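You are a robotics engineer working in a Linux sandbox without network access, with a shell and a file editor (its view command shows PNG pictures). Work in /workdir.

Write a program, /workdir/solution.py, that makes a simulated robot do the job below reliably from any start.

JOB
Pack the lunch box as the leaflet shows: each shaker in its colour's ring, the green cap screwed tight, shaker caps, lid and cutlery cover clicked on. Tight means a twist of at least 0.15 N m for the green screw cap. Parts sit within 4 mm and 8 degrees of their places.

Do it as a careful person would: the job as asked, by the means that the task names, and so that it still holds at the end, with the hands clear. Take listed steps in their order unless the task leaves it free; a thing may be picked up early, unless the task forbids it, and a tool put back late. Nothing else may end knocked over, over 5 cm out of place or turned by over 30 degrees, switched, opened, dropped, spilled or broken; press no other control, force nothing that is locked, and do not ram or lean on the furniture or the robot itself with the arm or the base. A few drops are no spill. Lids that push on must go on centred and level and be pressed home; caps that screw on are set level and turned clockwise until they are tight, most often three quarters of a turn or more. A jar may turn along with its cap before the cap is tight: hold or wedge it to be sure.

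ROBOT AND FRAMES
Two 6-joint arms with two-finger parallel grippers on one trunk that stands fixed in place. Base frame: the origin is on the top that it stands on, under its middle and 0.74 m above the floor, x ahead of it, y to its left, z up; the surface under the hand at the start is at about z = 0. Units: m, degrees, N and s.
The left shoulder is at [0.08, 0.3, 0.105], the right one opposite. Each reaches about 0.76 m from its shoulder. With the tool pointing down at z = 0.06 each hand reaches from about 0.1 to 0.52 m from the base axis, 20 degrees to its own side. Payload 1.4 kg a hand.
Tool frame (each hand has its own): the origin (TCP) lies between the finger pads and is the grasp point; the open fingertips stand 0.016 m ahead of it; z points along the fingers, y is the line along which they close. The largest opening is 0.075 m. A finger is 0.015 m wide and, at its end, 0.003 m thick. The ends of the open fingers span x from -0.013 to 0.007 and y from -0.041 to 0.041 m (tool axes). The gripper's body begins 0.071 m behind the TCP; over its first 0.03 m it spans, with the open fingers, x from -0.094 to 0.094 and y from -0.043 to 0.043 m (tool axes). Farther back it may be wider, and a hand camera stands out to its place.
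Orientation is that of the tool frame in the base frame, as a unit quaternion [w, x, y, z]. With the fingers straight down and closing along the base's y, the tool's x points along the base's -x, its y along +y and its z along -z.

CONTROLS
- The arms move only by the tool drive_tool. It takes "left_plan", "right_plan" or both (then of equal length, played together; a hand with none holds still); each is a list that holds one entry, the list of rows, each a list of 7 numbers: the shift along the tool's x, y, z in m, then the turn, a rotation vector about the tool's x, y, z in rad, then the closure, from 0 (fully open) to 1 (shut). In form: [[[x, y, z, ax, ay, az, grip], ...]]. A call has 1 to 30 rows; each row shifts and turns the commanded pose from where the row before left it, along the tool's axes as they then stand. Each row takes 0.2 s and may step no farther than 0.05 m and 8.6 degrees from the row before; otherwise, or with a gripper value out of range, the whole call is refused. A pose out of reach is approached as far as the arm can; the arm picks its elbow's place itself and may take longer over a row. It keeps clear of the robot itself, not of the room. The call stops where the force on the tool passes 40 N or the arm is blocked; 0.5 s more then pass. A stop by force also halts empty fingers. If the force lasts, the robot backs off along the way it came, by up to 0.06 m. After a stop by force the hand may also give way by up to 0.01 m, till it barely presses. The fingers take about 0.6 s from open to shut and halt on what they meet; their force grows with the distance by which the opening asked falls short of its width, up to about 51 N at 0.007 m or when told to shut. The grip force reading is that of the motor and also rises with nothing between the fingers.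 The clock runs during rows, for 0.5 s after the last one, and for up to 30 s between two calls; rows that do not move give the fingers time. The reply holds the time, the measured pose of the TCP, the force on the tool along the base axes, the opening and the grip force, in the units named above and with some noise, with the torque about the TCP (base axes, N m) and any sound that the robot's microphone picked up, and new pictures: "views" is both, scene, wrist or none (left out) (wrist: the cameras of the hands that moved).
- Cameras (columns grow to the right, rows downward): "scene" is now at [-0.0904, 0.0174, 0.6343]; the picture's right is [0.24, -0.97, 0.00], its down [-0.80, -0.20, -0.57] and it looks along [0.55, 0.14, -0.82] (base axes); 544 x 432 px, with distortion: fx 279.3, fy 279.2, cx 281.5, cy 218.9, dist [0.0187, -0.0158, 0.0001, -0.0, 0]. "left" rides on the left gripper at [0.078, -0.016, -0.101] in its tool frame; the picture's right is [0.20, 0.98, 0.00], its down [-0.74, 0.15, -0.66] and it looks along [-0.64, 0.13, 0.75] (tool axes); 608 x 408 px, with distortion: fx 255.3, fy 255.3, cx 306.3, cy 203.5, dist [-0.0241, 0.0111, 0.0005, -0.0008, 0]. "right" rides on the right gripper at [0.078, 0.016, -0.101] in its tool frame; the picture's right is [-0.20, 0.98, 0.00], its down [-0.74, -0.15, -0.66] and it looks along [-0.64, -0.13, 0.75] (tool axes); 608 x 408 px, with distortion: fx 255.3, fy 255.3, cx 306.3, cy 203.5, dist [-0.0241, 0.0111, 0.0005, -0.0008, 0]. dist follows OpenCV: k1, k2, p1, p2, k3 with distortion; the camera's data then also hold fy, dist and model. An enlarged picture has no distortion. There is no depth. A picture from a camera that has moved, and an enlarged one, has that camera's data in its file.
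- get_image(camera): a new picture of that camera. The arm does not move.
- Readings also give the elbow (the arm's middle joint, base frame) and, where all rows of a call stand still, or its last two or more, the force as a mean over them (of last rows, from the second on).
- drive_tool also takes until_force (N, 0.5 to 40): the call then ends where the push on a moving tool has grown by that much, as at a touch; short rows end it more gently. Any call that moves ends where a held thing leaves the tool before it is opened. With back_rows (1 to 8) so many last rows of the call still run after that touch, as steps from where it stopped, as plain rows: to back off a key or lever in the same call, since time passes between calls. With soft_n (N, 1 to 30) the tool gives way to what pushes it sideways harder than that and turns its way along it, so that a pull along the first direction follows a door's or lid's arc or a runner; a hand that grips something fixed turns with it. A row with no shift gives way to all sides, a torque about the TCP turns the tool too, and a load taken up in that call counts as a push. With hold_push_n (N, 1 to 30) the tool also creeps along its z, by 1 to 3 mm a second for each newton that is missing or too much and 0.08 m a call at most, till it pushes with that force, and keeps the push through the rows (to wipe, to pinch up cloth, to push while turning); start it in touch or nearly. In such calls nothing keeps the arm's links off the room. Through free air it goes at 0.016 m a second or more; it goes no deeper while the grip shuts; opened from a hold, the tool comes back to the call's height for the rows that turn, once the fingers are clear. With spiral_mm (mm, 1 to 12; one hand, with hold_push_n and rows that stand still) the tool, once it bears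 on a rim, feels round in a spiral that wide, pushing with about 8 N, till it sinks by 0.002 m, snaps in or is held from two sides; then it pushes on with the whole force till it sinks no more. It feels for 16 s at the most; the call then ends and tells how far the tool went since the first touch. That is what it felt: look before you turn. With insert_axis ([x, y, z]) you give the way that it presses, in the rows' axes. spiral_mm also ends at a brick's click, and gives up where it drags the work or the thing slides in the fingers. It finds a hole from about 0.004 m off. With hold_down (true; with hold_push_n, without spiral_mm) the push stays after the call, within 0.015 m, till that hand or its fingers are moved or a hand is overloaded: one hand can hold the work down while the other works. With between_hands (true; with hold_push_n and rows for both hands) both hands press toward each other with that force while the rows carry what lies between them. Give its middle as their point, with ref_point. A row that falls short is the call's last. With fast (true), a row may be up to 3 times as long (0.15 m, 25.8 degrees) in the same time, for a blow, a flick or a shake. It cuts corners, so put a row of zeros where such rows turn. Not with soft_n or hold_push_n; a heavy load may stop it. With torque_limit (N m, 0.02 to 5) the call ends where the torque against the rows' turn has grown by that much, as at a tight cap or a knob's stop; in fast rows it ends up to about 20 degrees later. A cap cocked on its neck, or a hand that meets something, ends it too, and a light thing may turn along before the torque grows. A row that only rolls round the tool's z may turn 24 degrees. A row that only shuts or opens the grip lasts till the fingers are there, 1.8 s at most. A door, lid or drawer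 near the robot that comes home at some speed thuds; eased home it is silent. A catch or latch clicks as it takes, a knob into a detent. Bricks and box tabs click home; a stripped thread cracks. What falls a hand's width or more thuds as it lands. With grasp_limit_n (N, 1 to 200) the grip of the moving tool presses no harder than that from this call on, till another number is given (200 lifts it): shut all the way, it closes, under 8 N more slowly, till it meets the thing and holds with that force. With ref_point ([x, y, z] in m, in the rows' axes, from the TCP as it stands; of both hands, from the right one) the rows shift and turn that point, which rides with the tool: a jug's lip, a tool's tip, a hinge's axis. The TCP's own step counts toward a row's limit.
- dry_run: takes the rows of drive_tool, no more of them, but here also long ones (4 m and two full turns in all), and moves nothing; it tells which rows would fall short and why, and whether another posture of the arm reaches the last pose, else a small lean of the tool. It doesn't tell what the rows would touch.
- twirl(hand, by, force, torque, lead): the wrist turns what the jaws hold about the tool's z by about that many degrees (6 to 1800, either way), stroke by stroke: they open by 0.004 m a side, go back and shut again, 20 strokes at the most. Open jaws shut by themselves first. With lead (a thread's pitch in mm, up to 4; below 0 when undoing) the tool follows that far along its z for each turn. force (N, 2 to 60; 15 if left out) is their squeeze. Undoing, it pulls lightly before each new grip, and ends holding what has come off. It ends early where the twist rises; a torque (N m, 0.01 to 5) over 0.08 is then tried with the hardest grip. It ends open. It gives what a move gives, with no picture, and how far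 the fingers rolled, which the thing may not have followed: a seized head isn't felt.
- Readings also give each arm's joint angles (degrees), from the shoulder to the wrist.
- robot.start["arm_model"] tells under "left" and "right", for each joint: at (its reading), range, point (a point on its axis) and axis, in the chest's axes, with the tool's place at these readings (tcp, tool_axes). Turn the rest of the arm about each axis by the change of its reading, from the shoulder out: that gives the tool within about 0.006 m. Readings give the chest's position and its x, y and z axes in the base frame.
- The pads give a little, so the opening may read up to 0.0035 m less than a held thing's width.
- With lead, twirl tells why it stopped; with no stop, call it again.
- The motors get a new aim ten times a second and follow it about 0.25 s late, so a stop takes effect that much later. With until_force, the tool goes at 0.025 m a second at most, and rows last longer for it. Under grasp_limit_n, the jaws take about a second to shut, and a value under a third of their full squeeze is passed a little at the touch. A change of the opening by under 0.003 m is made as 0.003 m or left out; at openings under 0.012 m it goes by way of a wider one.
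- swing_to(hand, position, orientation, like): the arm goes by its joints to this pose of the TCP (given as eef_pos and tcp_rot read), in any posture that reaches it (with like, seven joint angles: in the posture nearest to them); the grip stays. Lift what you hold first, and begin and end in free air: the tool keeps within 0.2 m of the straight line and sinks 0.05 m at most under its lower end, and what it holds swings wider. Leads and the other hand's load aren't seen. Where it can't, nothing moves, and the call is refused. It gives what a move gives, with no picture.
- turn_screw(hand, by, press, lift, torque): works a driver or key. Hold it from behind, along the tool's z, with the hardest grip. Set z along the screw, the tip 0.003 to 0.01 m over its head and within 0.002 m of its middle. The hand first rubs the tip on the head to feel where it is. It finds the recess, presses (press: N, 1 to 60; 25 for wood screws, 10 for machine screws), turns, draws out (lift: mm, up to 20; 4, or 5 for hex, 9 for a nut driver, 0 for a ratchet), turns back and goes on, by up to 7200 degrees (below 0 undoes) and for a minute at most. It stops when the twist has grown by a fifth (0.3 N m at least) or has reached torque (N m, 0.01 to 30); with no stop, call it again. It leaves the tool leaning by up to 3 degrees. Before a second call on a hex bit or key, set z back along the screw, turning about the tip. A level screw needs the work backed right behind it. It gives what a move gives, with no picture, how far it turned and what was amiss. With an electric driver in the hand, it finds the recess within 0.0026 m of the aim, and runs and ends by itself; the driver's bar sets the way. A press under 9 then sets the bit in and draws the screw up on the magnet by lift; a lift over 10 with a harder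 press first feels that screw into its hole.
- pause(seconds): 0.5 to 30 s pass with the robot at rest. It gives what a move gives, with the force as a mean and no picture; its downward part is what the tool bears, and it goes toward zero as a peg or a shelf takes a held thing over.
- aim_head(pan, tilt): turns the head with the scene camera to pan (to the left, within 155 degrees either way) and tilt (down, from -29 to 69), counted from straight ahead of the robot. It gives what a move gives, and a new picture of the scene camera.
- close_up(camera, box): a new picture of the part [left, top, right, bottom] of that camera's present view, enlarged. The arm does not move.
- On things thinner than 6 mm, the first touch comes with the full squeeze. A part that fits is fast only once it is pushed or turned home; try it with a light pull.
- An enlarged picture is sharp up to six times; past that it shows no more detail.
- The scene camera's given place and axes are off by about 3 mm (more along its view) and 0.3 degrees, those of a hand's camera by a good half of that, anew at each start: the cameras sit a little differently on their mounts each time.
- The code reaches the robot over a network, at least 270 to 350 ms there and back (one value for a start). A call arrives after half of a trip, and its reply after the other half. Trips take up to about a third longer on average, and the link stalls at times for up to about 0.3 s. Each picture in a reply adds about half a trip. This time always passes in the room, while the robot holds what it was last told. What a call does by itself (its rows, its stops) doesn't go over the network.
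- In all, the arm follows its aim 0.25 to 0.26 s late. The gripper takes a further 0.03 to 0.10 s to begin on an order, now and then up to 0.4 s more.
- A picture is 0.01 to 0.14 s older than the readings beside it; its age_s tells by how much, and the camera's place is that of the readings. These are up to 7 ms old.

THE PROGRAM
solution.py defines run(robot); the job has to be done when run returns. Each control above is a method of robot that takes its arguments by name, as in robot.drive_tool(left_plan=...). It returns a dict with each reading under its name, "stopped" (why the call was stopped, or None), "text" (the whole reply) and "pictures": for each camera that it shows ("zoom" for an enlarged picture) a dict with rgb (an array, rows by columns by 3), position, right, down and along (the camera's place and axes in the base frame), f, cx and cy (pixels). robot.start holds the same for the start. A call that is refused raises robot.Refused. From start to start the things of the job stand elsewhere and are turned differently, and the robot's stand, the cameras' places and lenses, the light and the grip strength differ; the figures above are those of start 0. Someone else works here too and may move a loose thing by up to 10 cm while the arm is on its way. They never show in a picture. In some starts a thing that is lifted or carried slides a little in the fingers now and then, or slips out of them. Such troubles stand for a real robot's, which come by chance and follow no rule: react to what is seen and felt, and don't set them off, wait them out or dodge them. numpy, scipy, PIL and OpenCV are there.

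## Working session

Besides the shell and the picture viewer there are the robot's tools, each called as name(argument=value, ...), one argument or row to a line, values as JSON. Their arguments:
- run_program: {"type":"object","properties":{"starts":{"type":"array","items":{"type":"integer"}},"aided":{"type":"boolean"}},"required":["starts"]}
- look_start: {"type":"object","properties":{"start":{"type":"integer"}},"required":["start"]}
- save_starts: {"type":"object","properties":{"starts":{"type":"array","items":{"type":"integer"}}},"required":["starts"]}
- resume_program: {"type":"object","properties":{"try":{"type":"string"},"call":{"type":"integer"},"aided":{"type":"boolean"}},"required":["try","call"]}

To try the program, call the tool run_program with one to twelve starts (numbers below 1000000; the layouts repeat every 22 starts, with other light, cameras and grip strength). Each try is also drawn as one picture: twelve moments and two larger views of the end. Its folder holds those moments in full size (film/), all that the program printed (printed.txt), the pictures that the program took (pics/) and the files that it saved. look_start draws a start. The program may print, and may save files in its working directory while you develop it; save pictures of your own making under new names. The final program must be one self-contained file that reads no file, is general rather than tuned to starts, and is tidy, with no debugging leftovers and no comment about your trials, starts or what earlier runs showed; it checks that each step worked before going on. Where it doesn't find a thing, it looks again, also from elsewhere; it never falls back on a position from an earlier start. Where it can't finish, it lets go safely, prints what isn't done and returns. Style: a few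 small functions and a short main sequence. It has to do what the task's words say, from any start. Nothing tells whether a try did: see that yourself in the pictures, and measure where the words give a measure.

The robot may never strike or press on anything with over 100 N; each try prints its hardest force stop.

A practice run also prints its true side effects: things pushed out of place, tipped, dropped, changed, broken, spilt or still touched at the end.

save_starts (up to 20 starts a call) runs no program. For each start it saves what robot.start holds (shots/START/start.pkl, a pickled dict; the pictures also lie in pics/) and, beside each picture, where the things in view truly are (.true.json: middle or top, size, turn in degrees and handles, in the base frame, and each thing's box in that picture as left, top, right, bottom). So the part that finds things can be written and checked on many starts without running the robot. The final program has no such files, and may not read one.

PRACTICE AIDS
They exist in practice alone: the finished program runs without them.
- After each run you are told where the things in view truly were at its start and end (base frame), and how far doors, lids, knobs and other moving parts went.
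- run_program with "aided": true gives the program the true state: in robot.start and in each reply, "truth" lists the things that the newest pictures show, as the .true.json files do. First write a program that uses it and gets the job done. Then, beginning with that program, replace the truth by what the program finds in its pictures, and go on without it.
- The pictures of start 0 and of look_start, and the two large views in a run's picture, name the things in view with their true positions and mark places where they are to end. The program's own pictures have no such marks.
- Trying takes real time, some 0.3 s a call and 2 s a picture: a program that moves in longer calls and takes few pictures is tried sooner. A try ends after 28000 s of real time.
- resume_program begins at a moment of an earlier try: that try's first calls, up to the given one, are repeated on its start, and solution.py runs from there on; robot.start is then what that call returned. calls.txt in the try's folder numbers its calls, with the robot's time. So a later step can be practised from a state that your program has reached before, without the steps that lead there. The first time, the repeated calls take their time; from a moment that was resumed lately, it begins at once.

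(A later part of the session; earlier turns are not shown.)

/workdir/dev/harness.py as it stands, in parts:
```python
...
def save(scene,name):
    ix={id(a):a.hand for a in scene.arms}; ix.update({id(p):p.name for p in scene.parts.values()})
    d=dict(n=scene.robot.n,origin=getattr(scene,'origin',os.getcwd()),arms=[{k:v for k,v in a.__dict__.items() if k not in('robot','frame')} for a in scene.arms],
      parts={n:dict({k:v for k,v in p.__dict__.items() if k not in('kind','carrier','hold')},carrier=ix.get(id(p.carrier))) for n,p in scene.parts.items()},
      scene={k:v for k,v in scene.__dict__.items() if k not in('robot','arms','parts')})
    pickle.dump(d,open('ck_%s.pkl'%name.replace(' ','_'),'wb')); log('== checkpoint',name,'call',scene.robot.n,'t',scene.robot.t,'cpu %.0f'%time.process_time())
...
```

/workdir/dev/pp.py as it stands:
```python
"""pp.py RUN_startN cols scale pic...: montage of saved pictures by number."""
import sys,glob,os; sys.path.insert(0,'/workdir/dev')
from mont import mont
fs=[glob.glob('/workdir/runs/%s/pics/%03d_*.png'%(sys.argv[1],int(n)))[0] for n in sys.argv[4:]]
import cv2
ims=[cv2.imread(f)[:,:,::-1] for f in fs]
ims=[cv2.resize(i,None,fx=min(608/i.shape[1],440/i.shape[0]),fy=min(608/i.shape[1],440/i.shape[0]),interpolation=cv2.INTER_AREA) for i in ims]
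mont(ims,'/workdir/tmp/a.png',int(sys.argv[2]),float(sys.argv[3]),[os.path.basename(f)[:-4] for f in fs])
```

View /workdir/tmp/ends.png

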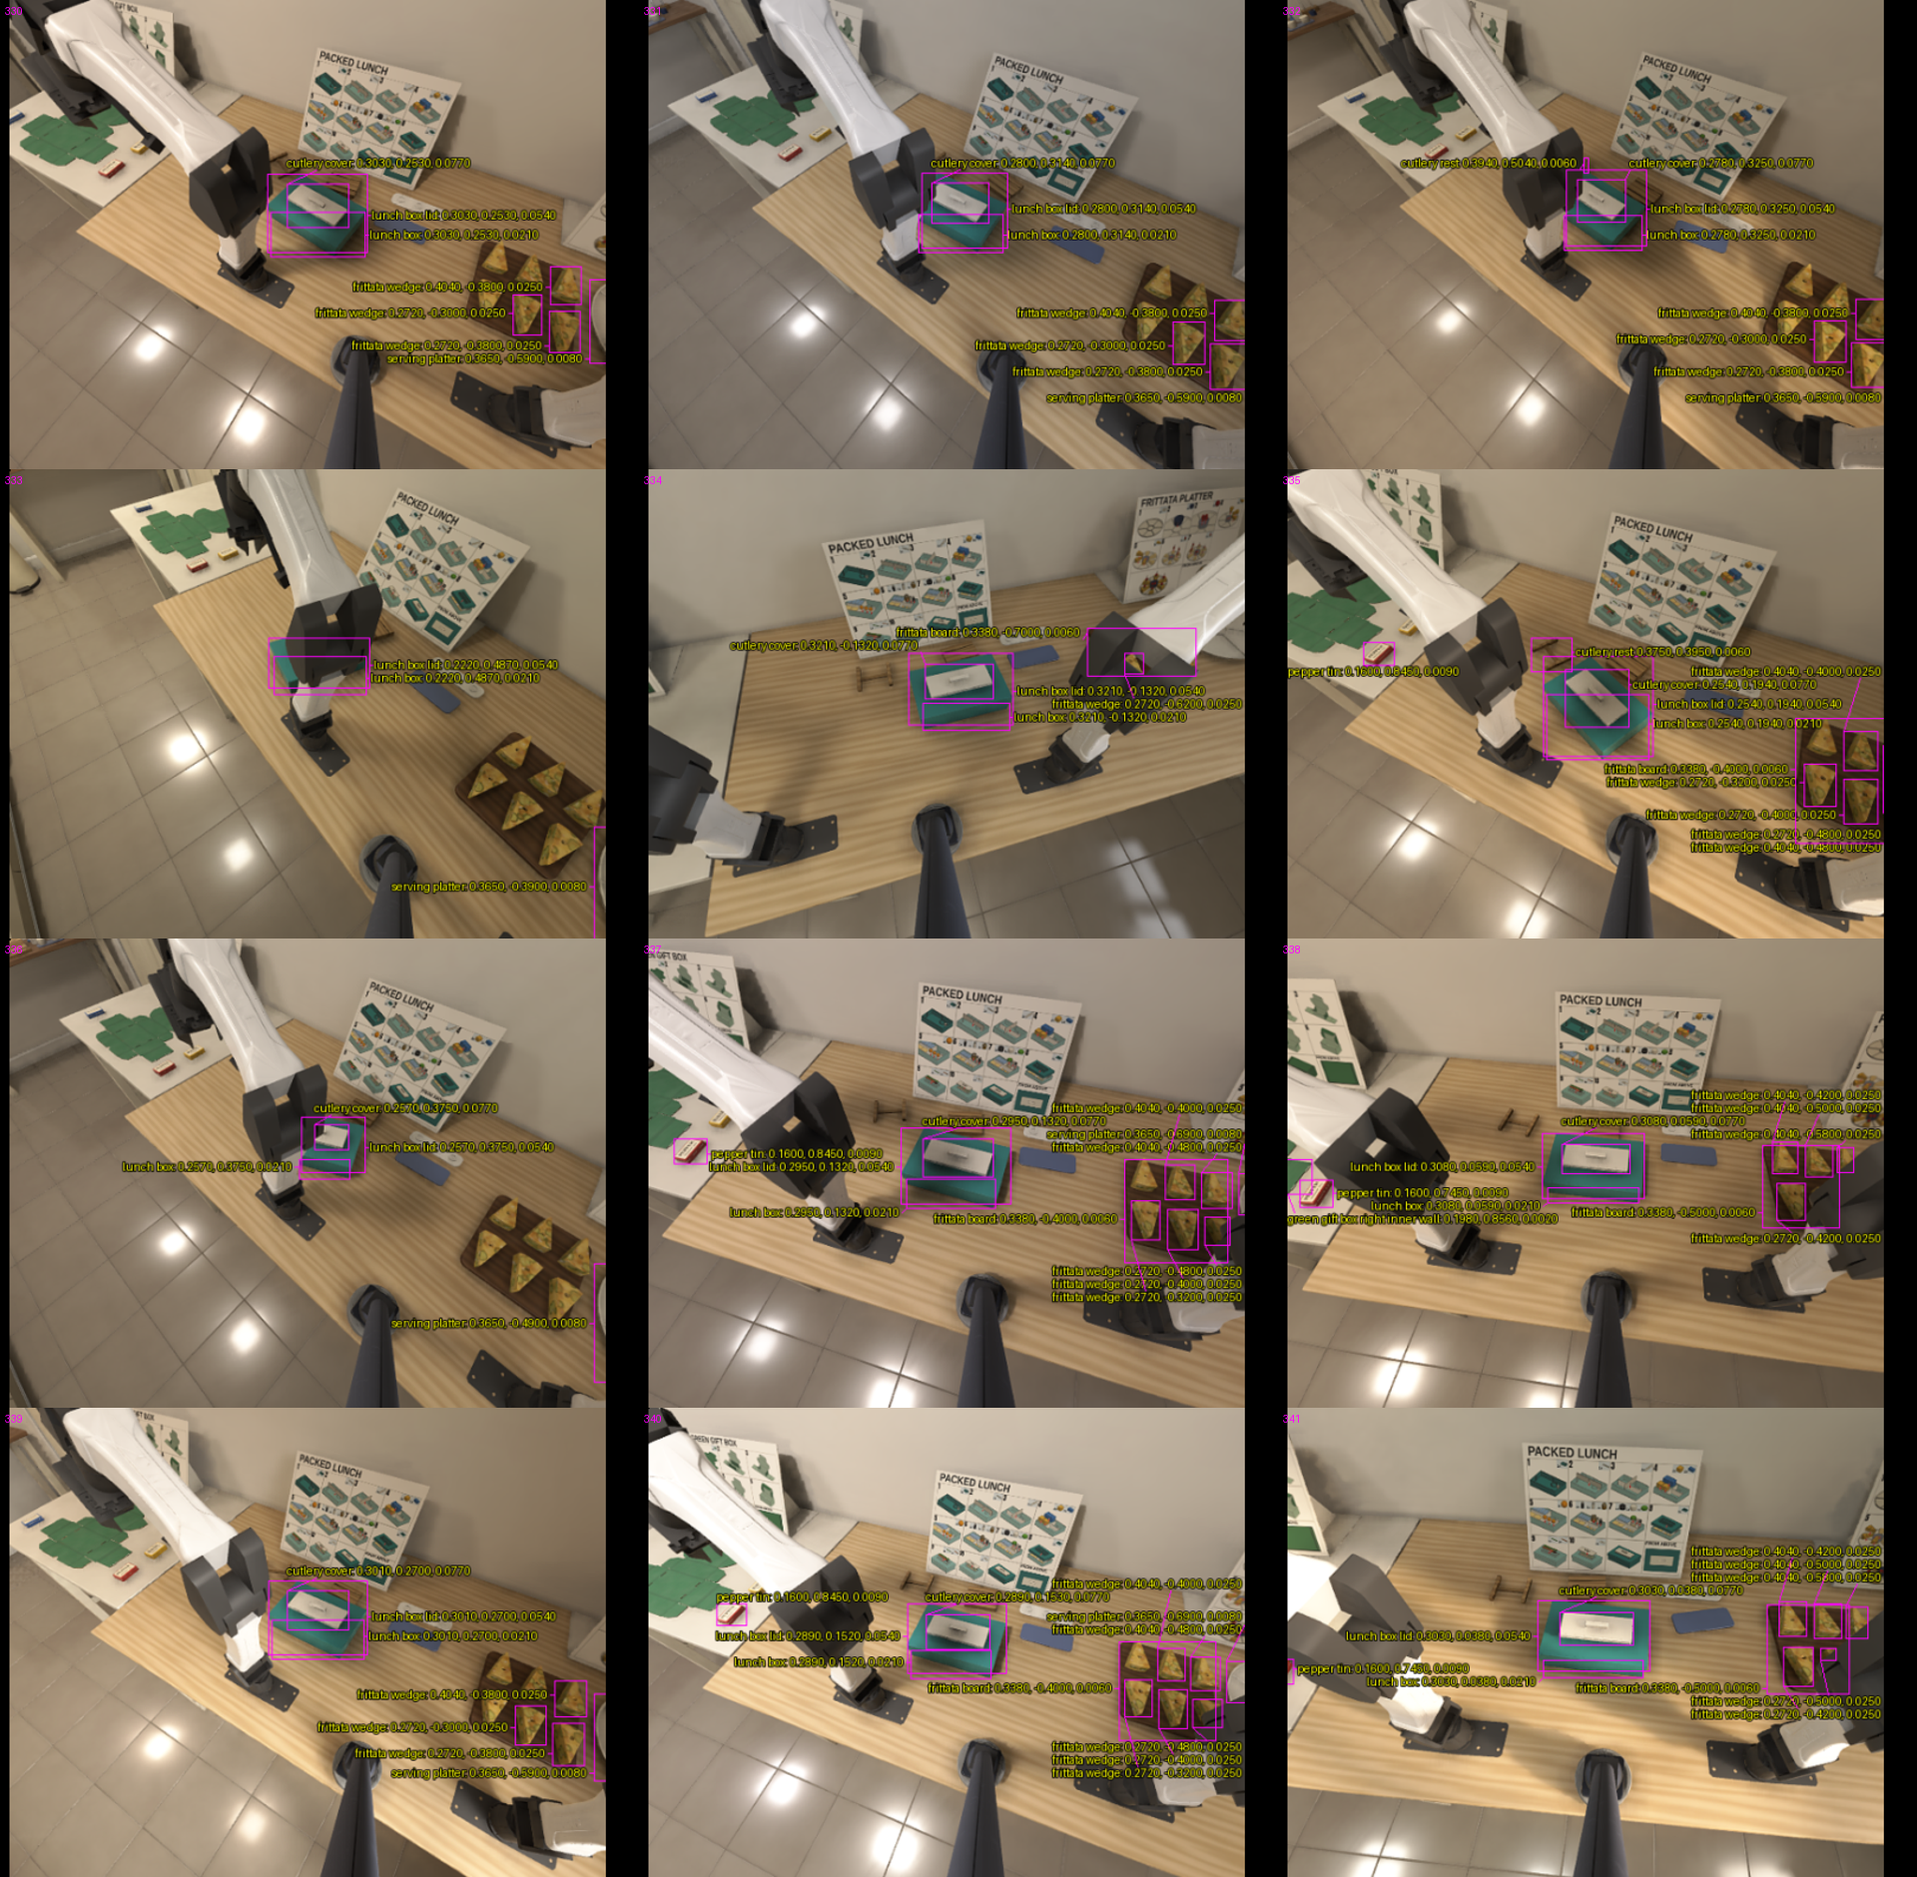

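View /workdir/tmp/v2.png

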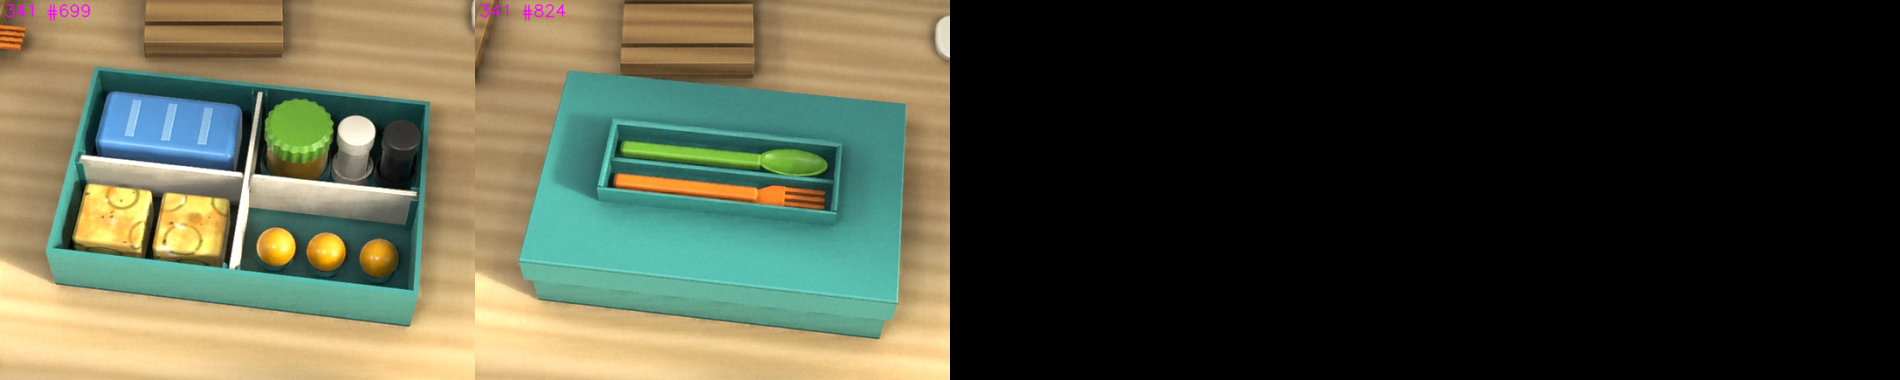

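```bash
cd /workdir; cp solution.py tmp/solution_053.py; cat dev/ls.py | head -20; python3 dev/ls.py 053_start330 1008 1080 | cut -c1-100 | head -40;  python3 dev/ls.py 053_start340 885 950 | cut -c1-100 | head -40
```

```text
import glob,os,sys
fs=sorted(glob.glob('/workdir/runs/%s/pics/*.png'%sys.argv[1]),key=lambda f:int(os.path.basename(f).split('_')[0]))
print(' '.join(os.path.basename(f)[:-4].replace('_left','L').replace('_right','R').replace('_zoom','z').replace('_scene','S') for f in fs if int(sys.argv[2])<=int(os.path.basename(f).split('_')[0])<=int(sys.argv[3])))
1011S 1012z 1019L 1028L 1030L 1032L 1036L 1055S 1056z 1063L 1072L 1074L 1076L 1078L
887S 888z 895L 897L 900L 918S 919z 926L 935L 937L 940L 942L
```

```bash
cd /workdir; python3 dev/pp.py 053_start330 4 0.75 1019 1028 1030 1032 1036 1063 1072 1074; cp tmp/a.png tmp/a1.png; python3 dev/pp.py 053_start340 4 0.75 895 897 900 926 935 937 940 942; python3 -c "
from PIL import Image
a,b=Image.open('tmp/a1.png'),Image.open('tmp/a.png'); s=Image.new('RGB',(max(a.width,b.width),a.height+b.height)); s.paste(a,(0,0)); s.paste(b,(0,a.height)); s.save('tmp/a.png')"
```

```text
(no output)
```

View /workdir/tmp/a.png

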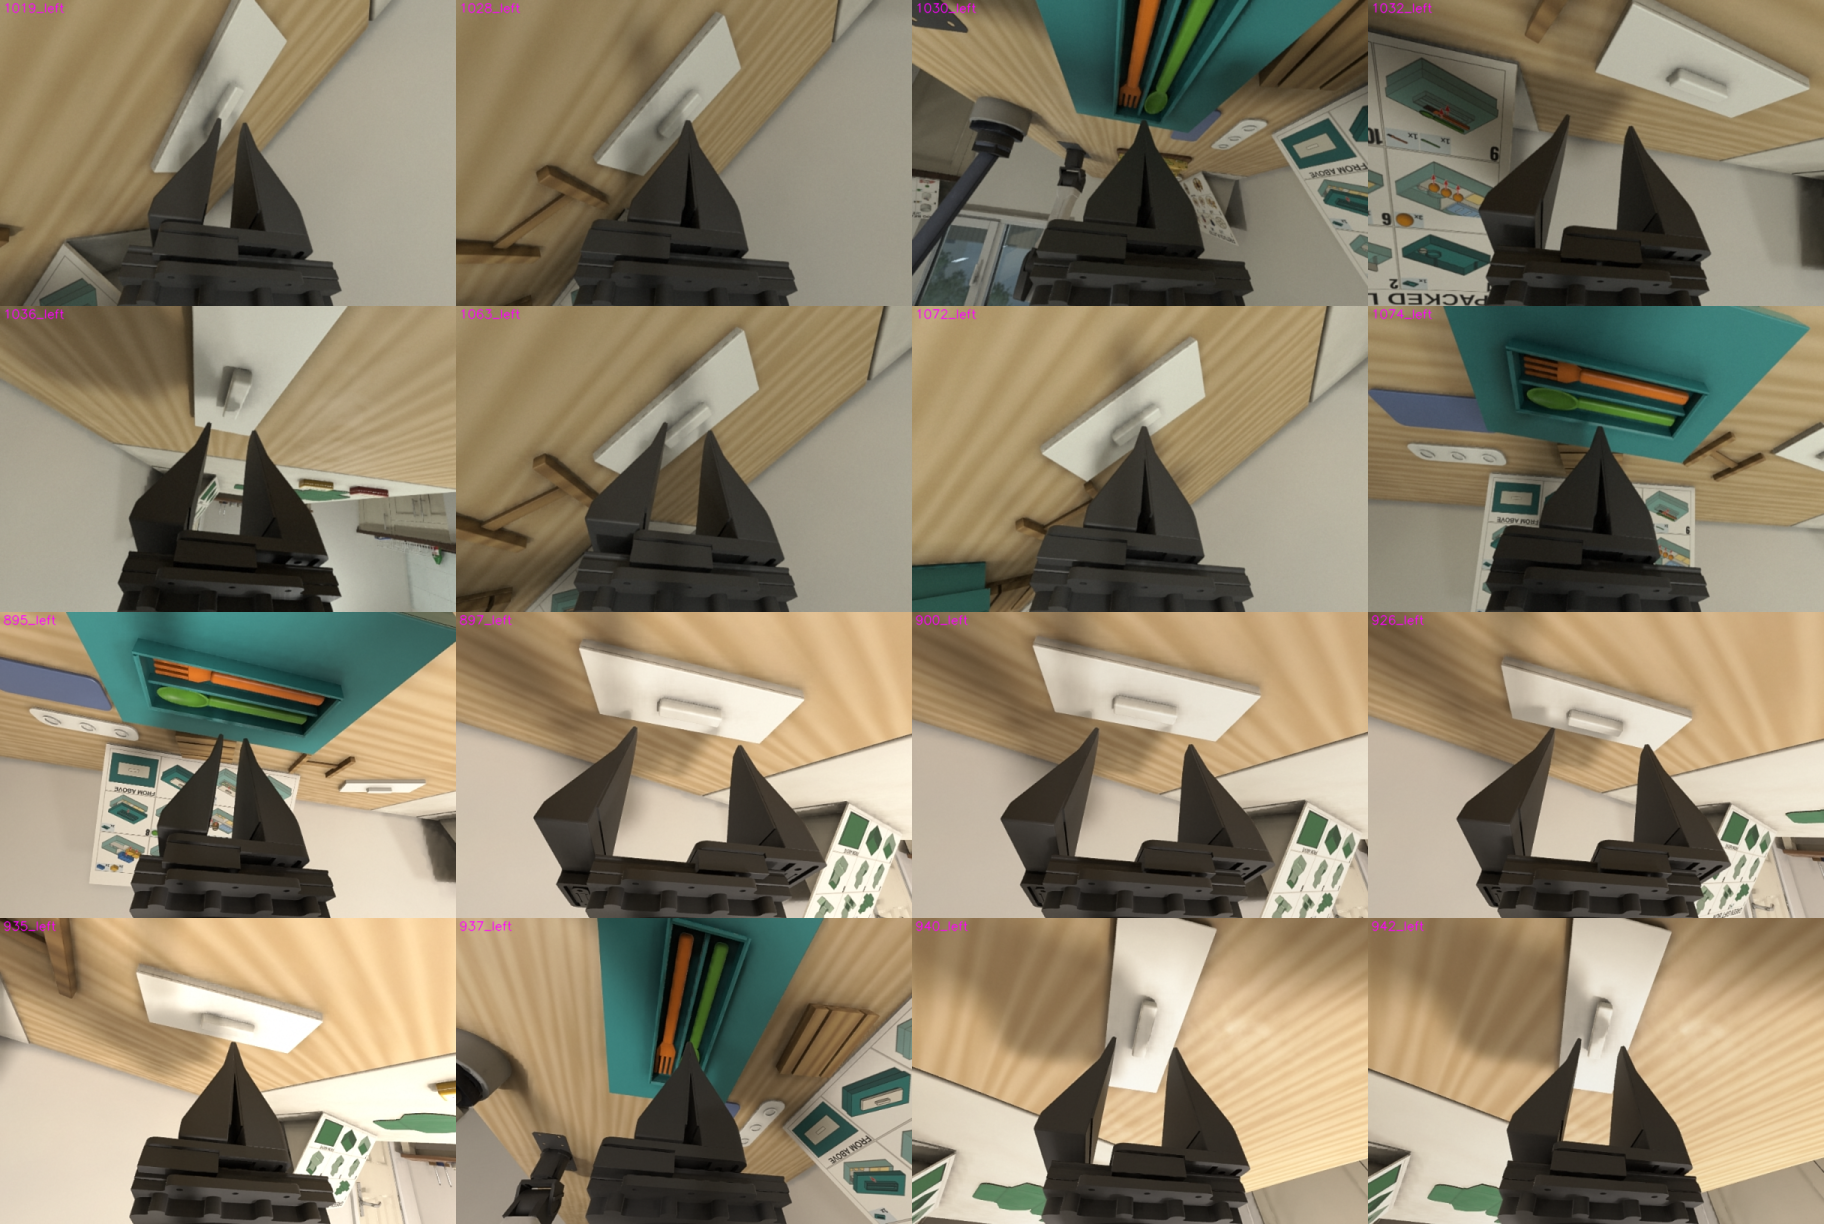

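```bash
cd /workdir; sed -i "s/^KEEP=.*/KEEP=('ice pack','lid','cover'); DROP=KEEP; CAP=560/" dev/inject.py; cp dev/inject.py solution.py; grep -n "^KEEP" solution.py
```

```text
4:KEEP=('ice pack','lid','cover'); DROP=KEEP; CAP=560
```

run_program(
  starts=[0,3,4,7,8,12,13,14,17,21],
  aided=true,
)

```text
start 0: the program ran to its end; ended at 1223 s after 557 calls; force stops 0; side effects: none; picture: runs/054_start0/film.png
truly, at the start (base frame, m): lunch box middle [0.305, 0.249, 0.021], turned -97.0 degrees; long divider middle [0.486, 0.246, 0.024], turned -85.0 degrees; short divider middle [0.442, 0.242, 0.024], turned -85.0 degrees; ice pack middle [0.428, -0.124, 0.018], turned -92.0 degrees; frittata square middle [0.173, 0.139, 0.015], turned 85.0 degrees; frittata square middle [0.542, -0.154, 0.015], turned -13.0 degrees; orange tomato middle [0.558, -0.073, 0.012], turned -99.0 degrees; orange tomato middle [0.595, -0.019, 0.012], turned -143.0 degrees; orange tomato middle [0.414, 0.068, 0.018], turned 116.0 degrees; dressing pot middle [0.128, -0.135, 0.022], turned -170.0 degrees; salt shaker middle [0.121, 0.18, 0.022], turned -119.0 degrees; pepper shaker middle [0.278, 0.008, 0.022], turned 177.0 degrees; travel fork middle [0.421, 0.471, 0.016], turned -118.0 degrees; travel spoon middle [0.468, 0.446, 0.016], turned -118.0 degrees; green screw cap middle [0.248, -0.052, 0.008], turned 171.0 degrees; white shaker cap middle [0.099, 0.098, 0.006], turned -153.0 degrees
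truly, at the end (base frame, m): lunch box middle [0.305, 0.249, 0.021], turned -97.0 degrees; long divider middle [0.486, 0.246, 0.024], turned -85.0 degrees; short divider middle [0.442, 0.242, 0.024], turned -85.0 degrees; frittata square middle [0.173, 0.139, 0.015], turned 85.0 degrees; frittata square middle [0.542, -0.154, 0.015], turned -13.0 degrees; orange tomato middle [0.558, -0.073, 0.012], turned -99.0 degrees; orange tomato middle [0.595, -0.019, 0.012], turned -143.0 degrees; orange tomato middle [0.414, 0.068, 0.018], turned 116.0 degrees; dressing pot middle [0.128, -0.135, 0.022], turned -170.0 degrees; salt shaker middle [0.121, 0.18, 0.022], turned -119.0 degrees; pepper shaker middle [0.278, 0.008, 0.022], turned 177.0 degrees; travel fork middle [0.415, 0.469, 0.016], turned -114.0 degrees; travel spoon middle [0.458, 0.454, 0.016], turned -83.0 degrees; green screw cap middle [0.248, -0.052, 0.008], turned 171.0 degrees; white shaker cap middle [0.099, 0.098, 0.006], turned -153.0 degrees; black shaker cap middle [0.36, -0.158, 0.006], turned 3.0 degrees
calls 557 t 1222.5 cpu 50 MB 312

start 3: the program ran to its end; ended at 1276 s after 560 calls; force stops 0; side effects: none; picture: runs/054_start3/film.png
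truly, at the start (base frame, m): lunch box middle [0.219, 0.464, 0.021], turned -167.0 degrees; long divider middle [0.471, 0.482, 0.024], turned -107.0 degrees; short divider middle [0.428, 0.495, 0.024], turned -107.0 degrees; ice pack middle [0.284, 0.17, 0.018], turned -4.0 degrees; frittata square middle [0.312, 0.263, 0.015], turned -162.0 degrees; frittata square middle [0.408, 0.111, 0.015], turned 111.0 degrees; orange tomato middle [0.62, 0.237, 0.012], turned 167.0 degrees; orange tomato middle [0.394, 0.047, 0.012], turned 168.0 degrees; orange tomato middle [0.26, 0.099, 0.012], turned -144.0 degrees; dressing pot middle [0.171, 0.191, 0.022], turned 12.0 degrees; salt shaker middle [0.337, 0.332, 0.022], turned -86.0 degrees; pepper shaker middle [0.593, 0.096, 0.022], turned -176.0 degrees; travel fork middle [0.44, 0.699, 0.016], turned -74.0 degrees; travel spoon middle [0.491, 0.714, 0.016], turned -74.0 degrees; green screw cap middle [0.165, 0.274, 0.008], turned 176.0 degrees; white shaker cap middle [0.193, 0.044, 0.006], turned 159.0 degrees
truly, at the end (base frame, m): lunch box middle [0.225, 0.517, 0.021], turned -168.0 degrees; long divider middle [0.471, 0.482, 0.024], turned -107.0 degrees; short divider middle [0.428, 0.495, 0.024], turned -107.0 degrees; ice pack middle [0.285, 0.492, 0.022], turned 12.0 degrees; frittata square middle [0.312, 0.263, 0.015], turned -162.0 degrees; frittata square middle [0.408, 0.111, 0.015], turned 111.0 degrees; orange tomato middle [0.62, 0.237, 0.012], turned 167.0 degrees; orange tomato middle [0.394, 0.047, 0.012], turned 168.0 degrees; orange tomato middle [0.26, 0.099, 0.012], turned -144.0 degrees; dressing pot middle [0.171, 0.191, 0.022], turned 12.0 degrees; salt shaker middle [0.337,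 0.332, 0.022], turned -86.0 degrees; pepper shaker middle [0.593, 0.096, 0.022], turned -176.0 degrees; travel fork middle [0.44, 0.699, 0.016], turned -74.0 degrees; travel spoon middle [0.491, 0.714, 0.016], turned -74.0 degrees; green screw cap middle [0.165, 0.274, 0.008], turned 176.0 degrees; white shaker cap middle [0.193, 0.044, 0.006], turned 159.0 degrees
   views += [view for pan in (-70, -42, -14, 70, 42, 14) for view in head_view(scene, pan, halves)]
                                                                      ~~~~~~~~~^^^^^^^^^^^^^^^^^^^^
  File "/workdir/src/h_scene.py", line 149, in head_view
    views = [View(scene.robot.close_up(camera='scene', box=box)['pictures']['zoom']) for box in crops(whole)]
                  ~~~~~~~~~~~~~~~~~~~~^^^^^^^^^^^^^^^^^^^^^^^^^
  File "/workdir/dev/harness.py", line 26, in f
    if s.n>s.cap: raise KeyboardInterrupt('cap')
                  ^^^^^^^^^^^^^^^^^^^^^^^^^^^^^^
KeyboardInterrupt: cap

calls 561 t 1275.5 cpu 60 MB 499

start 4: the program ran to its end; ended at 1344 s after 560 calls; force stops 0; side effects: none; picture: runs/054_start4/film.png
truly, at the start (base frame, m): lunch box middle [0.323, -0.131, 0.021], turned -89.0 degrees; long divider middle [0.481, -0.174, 0.024], turned -83.0 degrees; short divider middle [0.437, -0.179, 0.024], turned -83.0 degrees; ice pack middle [0.291, -0.365, 0.018], turned -176.0 degrees; frittata square middle [0.414, -0.292, 0.019], turned 11.0 degrees; frittata square middle [0.343, -0.516, 0.015], turned -14.0 degrees; orange tomato middle [0.406, -0.363, 0.018], turned 130.0 degrees; orange tomato middle [0.309, -0.305, 0.012], turned -150.0 degrees; orange tomato middle [0.55, -0.412, 0.012], turned 149.0 degrees; dressing pot middle [0.104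, -0.026, 0.022], turned 83.0 degrees; salt shaker middle [0.082, -0.518, 0.022], turned -61.0 degrees; pepper shaker middle [0.246, -0.465, 0.022], turned 57.0 degrees; travel fork middle [0.421, 0.079, 0.016], turned -92.0 degrees; travel spoon middle [0.474, 0.077, 0.016], turned -92.0 degrees; green screw cap middle [0.146, -0.41, 0.008], turned -77.0 degrees; white shaker cap middle [0.528, -0.525, 0.006], turned -170.0 degrees
truly, at the end (base frame, m): lunch box middle [0.334, -0.125, 0.021], turned -93.0 degrees; long divider middle [0.509, -0.176, 0.024], turned -98.0 degrees; ice pack middle [0.371, -0.071, 0.022], turned -92.0 degrees; frittata square middle [0.414, -0.292, 0.019], turned 11.0 degrees; frittata square middle [0.343, -0.516, 0.015], turned -14.0 degrees; orange tomato middle [0.406, -0.363, 0.018], turned 130.0 degrees; orange tomato middle [0.309, -0.305, 0.012], turned -150.0 degrees; dressing pot middle [0.104, -0.026, 0.022], turned 83.0 degrees; salt shaker middle [0.082, -0.518, 0.022], turned -61.0 degrees; pepper shaker middle [0.246, -0.465, 0.022], turned 57.0 degrees; travel fork middle [0.42, 0.1, 0.016], turned -89.0 degrees; travel spoon middle [0.485, 0.092, 0.012], turned -69.0 degrees; black shaker cap middle [0.132, -0.22, 0.006], turned -168.0 degrees; lunch box lid middle [0.402, -0.079, 0.051], turned 84.0 degrees; cutlery cover middle [0.561, 0.3, 0.011], turned -64.0 degrees; frittata plate middle [0.4, -0.385, 0.003], turned -90.0 degrees
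truly, parts that move: green gift box right inner wall turns from 90 (shut) to 0 (open) degrees: 0 at the start, 0 to 0 on the way, 0 at the end; green gift box right wall top turns from 90 (shut) to 0 (open) degrees: 0 at the start, 0 to 0 on the way, 0 at the end
*path, *(joints - sense * back for back in (1.5, 1.5, 0.9, 0.5, 0.2, 0))])
    ~~~~~~~~~~~^^^^^^^^^^^^^^^^^^^^^^^^^^^^^^^^^^^^^^^^^^^^^^^^^^^^^^^^^^^^^^^^^^^^^^^^^^^^
  File "/workdir/src/g_arm.py", line 131, in follow
    self.command(aims)
    ~~~~~~~~~~~~^^^^^^
  File "/workdir/src/g_arm.py", line 104, in command
    reply = self.robot.drive_tool(**{self.hand + '_plan': [rows[first:first + 30]]}, grasp_limit_n=self.squeeze)
  File "/workdir/dev/harness.py", line 26, in f
    if s.n>s.cap: raise KeyboardInterrupt('cap')
                  ^^^^^^^^^^^^^^^^^^^^^^^^^^^^^^
KeyboardInterrupt: cap

calls 561 t 1343.5 cpu 53 MB 484

start 7: the program ran to its end; ended at 979 s after 448 calls; force stops 1, the hardest at 44 N; side effects: none; picture: runs/054_start7/film.png
truly, at the start (base frame, m): lunch box middle [0.3, 0.132, 0.021], turned -91.0 degrees; long divider middle [0.487, 0.163, 0.024], turned -77.0 degrees; short divider middle [0.444, 0.153, 0.024], turned -77.0 degrees; ice pack middle [0.315, -0.055, 0.018], turned -90.0 degrees; frittata square middle [0.431, -0.011, 0.019], turned 37.0 degrees; frittata square middle [0.25, -0.063, 0.015], turned -98.0 degrees; orange tomato middle [0.576, -0.112, 0.012], turned -27.0 degrees; orange tomato middle [0.508, -0.128, 0.018], turned -76.0 degrees; orange tomato middle [0.362, -0.218, 0.012], turned -68.0 degrees; dressing pot middle [0.136, 0.048, 0.022], turned -99.0 degrees; salt shaker middle [0.252, -0.143, 0.022], turned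 76.0 degrees; pepper shaker middle [0.542, -0.226, 0.022], turned -44.0 degrees; travel fork middle [0.428, 0.376, 0.016], turned -69.0 degrees; travel spoon middle [0.478, 0.395, 0.016], turned -69.0 degrees; green screw cap middle [0.148, 0.175, 0.008], turned -144.0 degrees; white shaker cap middle [0.114, -0.156, 0.006], turned -32.0 degrees
truly, at the end (base frame, m): lunch box middle [0.299, 0.132, 0.021], turned -91.0 degrees; long divider middle [0.487, 0.163, 0.024], turned -77.0 degrees; short divider middle [0.444, 0.153, 0.024], turned -77.0 degrees; frittata square middle [0.431, -0.011, 0.019], turned 37.0 degrees; frittata square middle [0.25, -0.063, 0.015], turned -98.0 degrees; orange tomato middle [0.576, -0.112, 0.012], turned -27.0 degrees; orange tomato middle [0.508, -0.128, 0.018], turned -76.0 degrees; orange tomato middle [0.362, -0.218, 0.012], turned -68.0 degrees; dressing pot middle [0.136, 0.048, 0.022], turned -99.0 degrees; salt shaker middle [0.252, -0.143, 0.022], turned 76.0 degrees; pepper shaker middle [0.542, -0.226, 0.022], turned -44.0 degrees; travel fork middle [0.443, 0.373, 0.016], turned -67.0 degrees; travel spoon middle [0.478, 0.395, 0.016], turned -69.0 degrees; green screw cap middle [0.148, 0.175, 0.008], turned -144.0 degrees; white shaker cap middle [0.114, -0.156, 0.006], turned -32.0 degrees; black shaker cap middle [0.186, -0.108, 0.006], turned 158.0 degrees
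calls 448 t 979.1 cpu 42 MB 308

start 8: the program ran to its end; ended at 1307 s after 560 calls; force stops 0; side effects: lb cover is still touched; picture: runs/054_start8/film.png
truly, at the start (base frame, m): lunch box middle [0.312, 0.055, 0.021], turned -90.0 degrees; long divider middle [0.486, 0.061, 0.024], turned -88.0 degrees; short divider middle [0.442, 0.06, 0.024], turned -88.0 degrees; ice pack middle [0.592, -0.343, 0.018], turned -111.0 degrees; frittata square middle [0.387, -0.344, 0.015], turned 108.0 degrees; frittata square middle [0.273, -0.116, 0.015], turned 112.0 degrees; orange tomato middle [0.484, -0.314, 0.012], turned -17.0 degrees; orange tomato middle [0.326, -0.242, 0.012], turned 84.0 degrees; orange tomato middle [0.224, -0.197, 0.012], turned 118.0 degrees; dressing pot middle [0.175, 0.123, 0.022], turned -97.0 degrees; salt shaker middle [0.186, -0.111, 0.022], turned 106.0 degrees; pepper shaker middle [0.249, -0.264, 0.022], turned -56.0 degrees; travel fork middle [0.43, 0.309, 0.016], turned -99.0 degrees; travel spoon middle [0.482, 0.301, 0.016], turned -99.0 degrees; green screw cap middle [0.255, -0.335, 0.008], turned 165.0 degrees; white shaker cap middle [0.175, -0.171, 0.006], turned 20.0 degrees
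truly, at the end (base frame, m): lunch box middle [0.312, 0.055, 0.021], turned -90.0 degrees; long divider middle [0.486, 0.061, 0.024], turned -88.0 degrees; short divider middle [0.442, 0.06, 0.024], turned -88.0 degrees; frittata square middle [0.387, -0.344, 0.015], turned 108.0 degrees; frittata square middle [0.273, -0.116, 0.015], turned 112.0 degrees; orange tomato middle [0.484, -0.314, 0.012], turned -17.0 degrees; orange tomato middle [0.326, -0.242, 0.012], turned 84.0 degrees; orange tomato middle [0.224, -0.197, 0.012], turned 118.0 degrees; dressing pot middle [0.175, 0.123, 0.022], turned -97.0 degrees; salt shaker middle [0.186, -0.111, 0.022], turned 106.0 degrees; pepper shaker middle [0.249, -0.264, 0.022], turned -56.0 degrees; travel fork middle [0.417, 0.314, 0.016], turned -112.0 degrees; travel spoon middle [0.454, 0.32, 0.016], turned -107.0 degrees; green screw cap middle [0.255, -0.335, 0.008], turned 165.0 degrees; white shaker cap middle [0.175, -0.171, 0.006], turned 20.0 degrees; black shaker cap middle [0.157, -0.216, 0.006], turned 8.0 degrees
 "/workdir/src/g_arm.py", line 153, in slide
    self.follow(self.line(self.tool(self.goal), tool, step))
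    ~~~~~~~~~~~^^^^^^^^^^^^^^^^^^^^^^^^^^^^^^^^^^^^^^^^^^^^^
  File "/workdir/src/g_arm.py", line 131, in follow
    self.command(aims)
    ~~~~~~~~~~~~^^^^^^
  File "/workdir/src/g_arm.py", line 104, in command
    reply = self.robot.drive_tool(**{self.hand + '_plan': [rows[first:first + 30]]}, grasp_limit_n=self.squeeze)
  File "/workdir/dev/harness.py", line 26, in f
    if s.n>s.cap: raise KeyboardInterrupt('cap')
                  ^^^^^^^^^^^^^^^^^^^^^^^^^^^^^^
KeyboardInterrupt: cap

calls 561 t 1306.7 cpu 57 MB 496

start 12: the program ran to its end; ended at 1221 s after 560 calls; force stops 0; side effects: none; picture: runs/054_start12/film.png
truly, at the start (base frame, m): lunch box middle [0.242, 0.378, 0.021], turned -9.0 degrees; long divider middle [0.485, 0.383, 0.024], turned -99.0 degrees; short divider middle [0.442, 0.39, 0.024], turned -99.0 degrees; ice pack middle [0.217, -0.005, 0.018], turned -33.0 degrees; frittata square middle [0.221, 0.226, 0.015], turned -58.0 degrees; frittata square middle [0.356, 0.072, 0.019], turned -67.0 degrees; orange tomato middle [0.364, -0.004, 0.012], turned -135.0 degrees; orange tomato middle [0.612, 0.098, 0.012], turned 14.0 degrees; orange tomato middle [0.493, 0.15, 0.018], turned 133.0 degrees; dressing pot middle [0.364, 0.237, 0.022], turned 143.0 degrees; salt shaker middle [0.158, 0.138, 0.022], turned 127.0 degrees; pepper shaker middle [0.278, 0.117, 0.022], turned -14.0 degrees; travel fork middle [0.438, 0.587, 0.016], turned -73.0 degrees; travel spoon middle [0.489, 0.602, 0.016], turned -73.0 degrees; green screw cap middle [0.521, -0.003, 0.008], turned -158.0 degrees; white shaker cap middle [0.432, 0.273, 0.006], turned -43.0 degrees
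truly, at the end (base frame, m): lunch box middle [0.242, 0.378, 0.021], turned -9.0 degrees; long divider middle [0.485, 0.383, 0.024], turned -99.0 degrees; short divider middle [0.442, 0.39, 0.024], turned -99.0 degrees; ice pack middle [0.192, 0.42, 0.022], turned -9.0 degrees; frittata square middle [0.221, 0.226, 0.015], turned -58.0 degrees; frittata square middle [0.356, 0.072, 0.019], turned -67.0 degrees; orange tomato middle [0.364, -0.004, 0.012], turned -135.0 degrees; orange tomato middle [0.612, 0.098, 0.012], turned 14.0 degrees; orange tomato middle [0.493, 0.15, 0.018], turned 133.0 degrees; dressing pot middle [0.364, 0.237, 0.022], turned 143.0 degrees; salt shaker middle [0.158, 0.138, 0.022], turned 127.0 degrees; pepper shaker middle [0.278, 0.117, 0.022], turned -14.0 degrees; travel fork middle [0.438, 0.587, 0.016], turned -73.0 degrees; travel spoon middle [0.489, 0.602, 0.016], turned -73.0 degrees; green screw cap middle [0.521, -0.003, 0.008], turned -158.0 degrees; white shaker cap middle [0.432, 0.273, 0.006], turned -43.0 degrees
^^^^^^^^^^^^^^^^^^^^^^^^^^^^^^^^^^^^^^^^^^^^^^^^^^^^^^^^^^
  File "/workdir/src/g_arm.py", line 124, in follow
    self.regain()
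    ~~~~~~~~~~~^^
  File "/workdir/src/g_arm.py", line 78, in regain
    self.read(self.robot.swing_to(hand=self.hand, position=list(tool[:3, 3] / 1000), orientation=list(orientation)))
              ~~~~~~~~~~~~~~~~~~~^^^^^^^^^^^^^^^^^^^^^^^^^^^^^^^^^^^^^^^^^^^^^^^^^^^^^^^^^^^^^^^^^^^^^^^^^^^^^^^^^^
  File "/workdir/dev/harness.py", line 26, in f
    if s.n>s.cap: raise KeyboardInterrupt('cap')
                  ^^^^^^^^^^^^^^^^^^^^^^^^^^^^^^
KeyboardInterrupt: cap

calls 561 t 1220.5 cpu 42 MB 302

start 13: the program ran to its end; ended at 1025 s after 498 calls; force stops 0; side effects: none; picture: runs/054_start13/film.png
truly, at the start (base frame, m): lunch box middle [0.195, 0.459, 0.021], turned -94.0 degrees; long divider middle [0.489, 0.422, 0.024], turned -83.0 degrees; short divider middle [0.445, 0.416, 0.024], turned -83.0 degrees; ice pack middle [0.589, 0.123, 0.018], turned 92.0 degrees; frittata square middle [0.37, 0.3, 0.021], turned -44.0 degrees; frittata square middle [0.403, 0.111, 0.015], turned -163.0 degrees; orange tomato middle [0.319, 0.191, 0.012], turned 17.0 degrees; orange tomato middle [0.39, 0.204, 0.018], turned -67.0 degrees; orange tomato middle [0.229, 0.082, 0.012], turned 163.0 degrees; dressing pot middle [0.256, 0.214, 0.022], turned -126.0 degrees; salt shaker middle [0.18, 0.051, 0.022], turned 51.0 degrees; pepper shaker middle [0.252, 0.286, 0.022], turned 22.0 degrees; travel fork middle [0.365, 0.674, 0.016], turned -118.0 degrees; travel spoon middle [0.412, 0.65, 0.016], turned -118.0 degrees; green screw cap middle [0.072, 0.13, 0.008], turned -111.0 degrees; white shaker cap middle [0.313, 0.457, 0.006], turned -139.0 degrees
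truly, at the end (base frame, m): lunch box middle [0.195, 0.459, 0.021], turned -94.0 degrees; long divider middle [0.489, 0.422, 0.024], turned -83.0 degrees; short divider middle [0.445, 0.416, 0.024], turned -83.0 degrees; frittata square middle [0.37, 0.3, 0.021], turned -44.0 degrees; frittata square middle [0.403, 0.111, 0.015], turned -163.0 degrees; orange tomato middle [0.319, 0.191, 0.012], turned 17.0 degrees; orange tomato middle [0.39, 0.204, 0.018], turned -67.0 degrees; orange tomato middle [0.229, 0.082, 0.012], turned 163.0 degrees; dressing pot middle [0.256, 0.214, 0.022], turned -126.0 degrees; salt shaker middle [0.18, 0.051, 0.022], turned 51.0 degrees; pepper shaker middle [0.252, 0.286, 0.022], turned 22.0 degrees; travel fork middle [0.389, 0.669, 0.016], turned -136.0 degrees; travel spoon middle [0.413, 0.649, 0.016], turned -119.0 degrees; green screw cap middle [0.072, 0.13, 0.008], turned -111.0 degrees; white shaker cap middle [0.313, 0.457, 0.006], turned -139.0 degrees; black shaker cap middle [0.507, 0.057, 0.006], turned -174.0 degrees
calls 498 t 1024.9 cpu 51 MB 309

start 14: the program ran to its end; ended at 1140 s after 469 calls; force stops 1, the hardest at 40 N; side effects: none; picture: runs/054_start14/film.png
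truly, at the start (base frame, m): lunch box middle [0.251, 0.389, 0.021], turned -170.0 degrees; long divider middle [0.476, 0.361, 0.024], turned -92.0 degrees; short divider middle [0.432, 0.363, 0.024], turned -92.0 degrees; ice pack middle [0.244, 0.103, 0.018], turned -14.0 degrees; frittata square middle [0.161, 0.193, 0.015], turned -117.0 degrees; frittata square middle [0.422, 0.028, 0.019], turned 175.0 degrees; orange tomato middle [0.584, 0.02, 0.012], turned 90.0 degrees; orange tomato middle [0.291, -0.035, 0.012], turned 178.0 degrees; orange tomato middle [0.442, 0.134, 0.012], turned 8.0 degrees; dressing pot middle [0.075, 0.143, 0.022], turned -81.0 degrees; salt shaker middle [0.251, 0.027, 0.022], turned 155.0 degrees; pepper shaker middle [0.501, -0.02, 0.022], turned 151.0 degrees; travel fork middle [0.395, 0.579, 0.016], turned -98.0 degrees; travel spoon middle [0.448, 0.572, 0.016], turned -98.0 degrees; green screw cap middle [0.343, 0.241, 0.008], turned 146.0 degrees; white shaker cap middle [0.255, 0.206, 0.006], turned -10.0 degrees
truly, at the end (base frame, m): lunch box middle [0.213, 0.378, 0.021], turned -172.0 degrees; long divider middle [0.476, 0.361, 0.024], turned -92.0 degrees; short divider middle [0.432, 0.363, 0.024], turned -92.0 degrees; ice pack middle [0.257, 0.354, 0.027], turned 14.0 degrees; frittata square middle [0.161, 0.193, 0.015], turned -117.0 degrees; frittata square middle [0.422, 0.028, 0.019], turned 175.0 degrees; orange tomato middle [0.584, 0.02, 0.012], turned 90.0 degrees; orange tomato middle [0.291, -0.035, 0.012], turned 178.0 degrees; orange tomato middle [0.442, 0.134, 0.012], turned 8.0 degrees; dressing pot middle [0.075, 0.143, 0.022], turned -81.0 degrees; salt shaker middle [0.251, 0.027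, 0.022], turned 155.0 degrees; pepper shaker middle [0.501, -0.02, 0.022], turned 151.0 degrees; travel fork middle [0.395, 0.579, 0.016], turned -98.0 degrees; travel spoon middle [0.448, 0.572, 0.016], turned -98.0 degrees; green screw cap middle [0.343, 0.241, 0.008], turned 146.0 degrees; white shaker cap middle [0.255, 0.206, 0.006], turned -10.0 degrees
calls 469 t 1139.8 cpu 54 MB 488

start 17: the program ran to its end; ended at 1271 s after 554 calls; force stops 0; side effects: none; picture: runs/054_start17/film.png
truly, at the start (base frame, m): lunch box middle [0.301, 0.306, 0.021], turned -88.0 degrees; long divider middle [0.479, 0.322, 0.024], turned -102.0 degrees; short divider middle [0.436, 0.331, 0.024], turned -102.0 degrees; ice pack middle [0.136, 0.162, 0.018], turned 180.0 degrees; frittata square middle [0.431, 0.159, 0.019], turned 36.0 degrees; frittata square middle [0.567, 0.01, 0.015], turned 27.0 degrees; orange tomato middle [0.454, 0.053, 0.012], turned -82.0 degrees; orange tomato middle [0.414, -0.036, 0.012], turned 23.0 degrees; orange tomato middle [0.298, -0.058, 0.012], turned -88.0 degrees; dressing pot middle [0.281, 0.114, 0.022], turned -131.0 degrees; salt shaker middle [0.133, -0.076, 0.022], turned -55.0 degrees; pepper shaker middle [0.27, 0.009, 0.022], turned -27.0 degrees; travel fork middle [0.427, 0.54, 0.016], turned -92.0 degrees; travel spoon middle [0.479, 0.538, 0.016], turned -92.0 degrees; white shaker cap middle [0.63, 0.024, 0.006], turned -155.0 degrees; black shaker cap middle [0.202, 0.014, 0.006], turned 26.0 degrees
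truly, at the end (base frame, m): lunch box middle [0.301, 0.306, 0.021], turned -88.0 degrees; long divider middle [0.479, 0.322, 0.024], turned -102.0 degrees; short divider middle [0.436, 0.331, 0.024], turned -102.0 degrees; frittata square middle [0.431, 0.159, 0.019], turned 36.0 degrees; frittata square middle [0.567, 0.01, 0.015], turned 27.0 degrees; orange tomato middle [0.454, 0.053, 0.012], turned -82.0 degrees; orange tomato middle [0.414, -0.036, 0.012], turned 23.0 degrees; orange tomato middle [0.298, -0.058, 0.012], turned -88.0 degrees; dressing pot middle [0.281, 0.114, 0.022], turned -131.0 degrees; salt shaker middle [0.133, -0.076, 0.022], turned -55.0 degrees; pepper shaker middle [0.27, 0.009, 0.022], turned -27.0 degrees; travel fork middle [0.431, 0.54, 0.016], turned -92.0 degrees; travel spoon middle [0.484, 0.536, 0.016], turned -91.0 degrees; green screw cap middle [0.154, 0.358, 0.008], turned -97.0 degrees; white shaker cap middle [0.63, 0.024, 0.006], turned -155.0 degrees; black shaker cap middle [0.202, 0.014, 0.006], turned 26.0 degrees
calls 554 t 1270.9 cpu 48 MB 448

start 21: the program ran to its end; ended at 1357 s after 560 calls; force stops 0; side effects: none; picture: runs/054_start21/film.png
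truly, at the start (base frame, m): lunch box middle [0.305, 0.381, 0.021], turned -93.0 degrees; long divider middle [0.475, 0.369, 0.024], turned -86.0 degrees; short divider middle [0.432, 0.366, 0.024], turned -86.0 degrees; ice pack middle [0.152, 0.161, 0.018], turned 49.0 degrees; frittata square middle [0.241, 0.104, 0.015], turned -106.0 degrees; frittata square middle [0.406, 0.194, 0.021], turned 110.0 degrees; orange tomato middle [0.297, 0.097, 0.012], turned 109.0 degrees; orange tomato middle [0.323, 0.039, 0.012], turned -83.0 degrees; orange tomato middle [0.573, 0.091, 0.012], turned -64.0 degrees; dressing pot middle [0.111, 0.417, 0.022], turned 144.0 degrees; salt shaker middle [0.309, 0.176, 0.022], turned -22.0 degrees; pepper shaker middle [0.084, 0.046, 0.022], turned -99.0 degrees; travel fork middle [0.435, 0.576, 0.016], turned -89.0 degrees; travel spoon middle [0.488, 0.577, 0.016], turned -89.0 degrees; green screw cap middle [0.258, -0.008, 0.008], turned 0.0 degrees; white shaker cap middle [0.518, -0.057, 0.006], turned -59.0 degrees
truly, at the end (base frame, m): lunch box middle [0.305, 0.381, 0.021], turned -93.0 degrees; long divider middle [0.475, 0.369, 0.024], turned -86.0 degrees; short divider middle [0.432, 0.366, 0.024], turned -86.0 degrees; ice pack middle [0.342, 0.431, 0.022], turned -93.0 degrees; frittata square middle [0.241, 0.104, 0.015], turned -106.0 degrees; frittata square middle [0.406, 0.194, 0.021], turned 110.0 degrees; orange tomato middle [0.297, 0.097, 0.012], turned 109.0 degrees; orange tomato middle [0.323, 0.039, 0.012], turned -83.0 degrees; orange tomato middle [0.573, 0.091, 0.012], turned -64.0 degrees; dressing pot middle [0.111, 0.417, 0.022], turned 144.0 degrees; salt shaker middle [0.309,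 0.176, 0.022], turned -22.0 degrees; pepper shaker middle [0.084, 0.046, 0.022], turned -99.0 degrees; travel fork middle [0.435, 0.576, 0.016], turned -89.0 degrees; travel spoon middle [0.488, 0.577, 0.016], turned -89.0 degrees; green screw cap middle [0.258, -0.008, 0.008], turned 0.0 degrees; white shaker cap middle [0.518, -0.057, 0.006], turned -59.0 degrees
*path, *(joints - sense * back for back in (1.5, 1.5, 0.9, 0.5, 0.2, 0))])
    ~~~~~~~~~~~^^^^^^^^^^^^^^^^^^^^^^^^^^^^^^^^^^^^^^^^^^^^^^^^^^^^^^^^^^^^^^^^^^^^^^^^^^^^
  File "/workdir/src/g_arm.py", line 131, in follow
    self.command(aims)
    ~~~~~~~~~~~~^^^^^^
  File "/workdir/src/g_arm.py", line 104, in command
    reply = self.robot.drive_tool(**{self.hand + '_plan': [rows[first:first + 30]]}, grasp_limit_n=self.squeeze)
  File "/workdir/dev/harness.py", line 26, in f
    if s.n>s.cap: raise KeyboardInterrupt('cap')
                  ^^^^^^^^^^^^^^^^^^^^^^^^^^^^^^
KeyboardInterrupt: cap

calls 561 t 1356.8 cpu 51 MB 512
```

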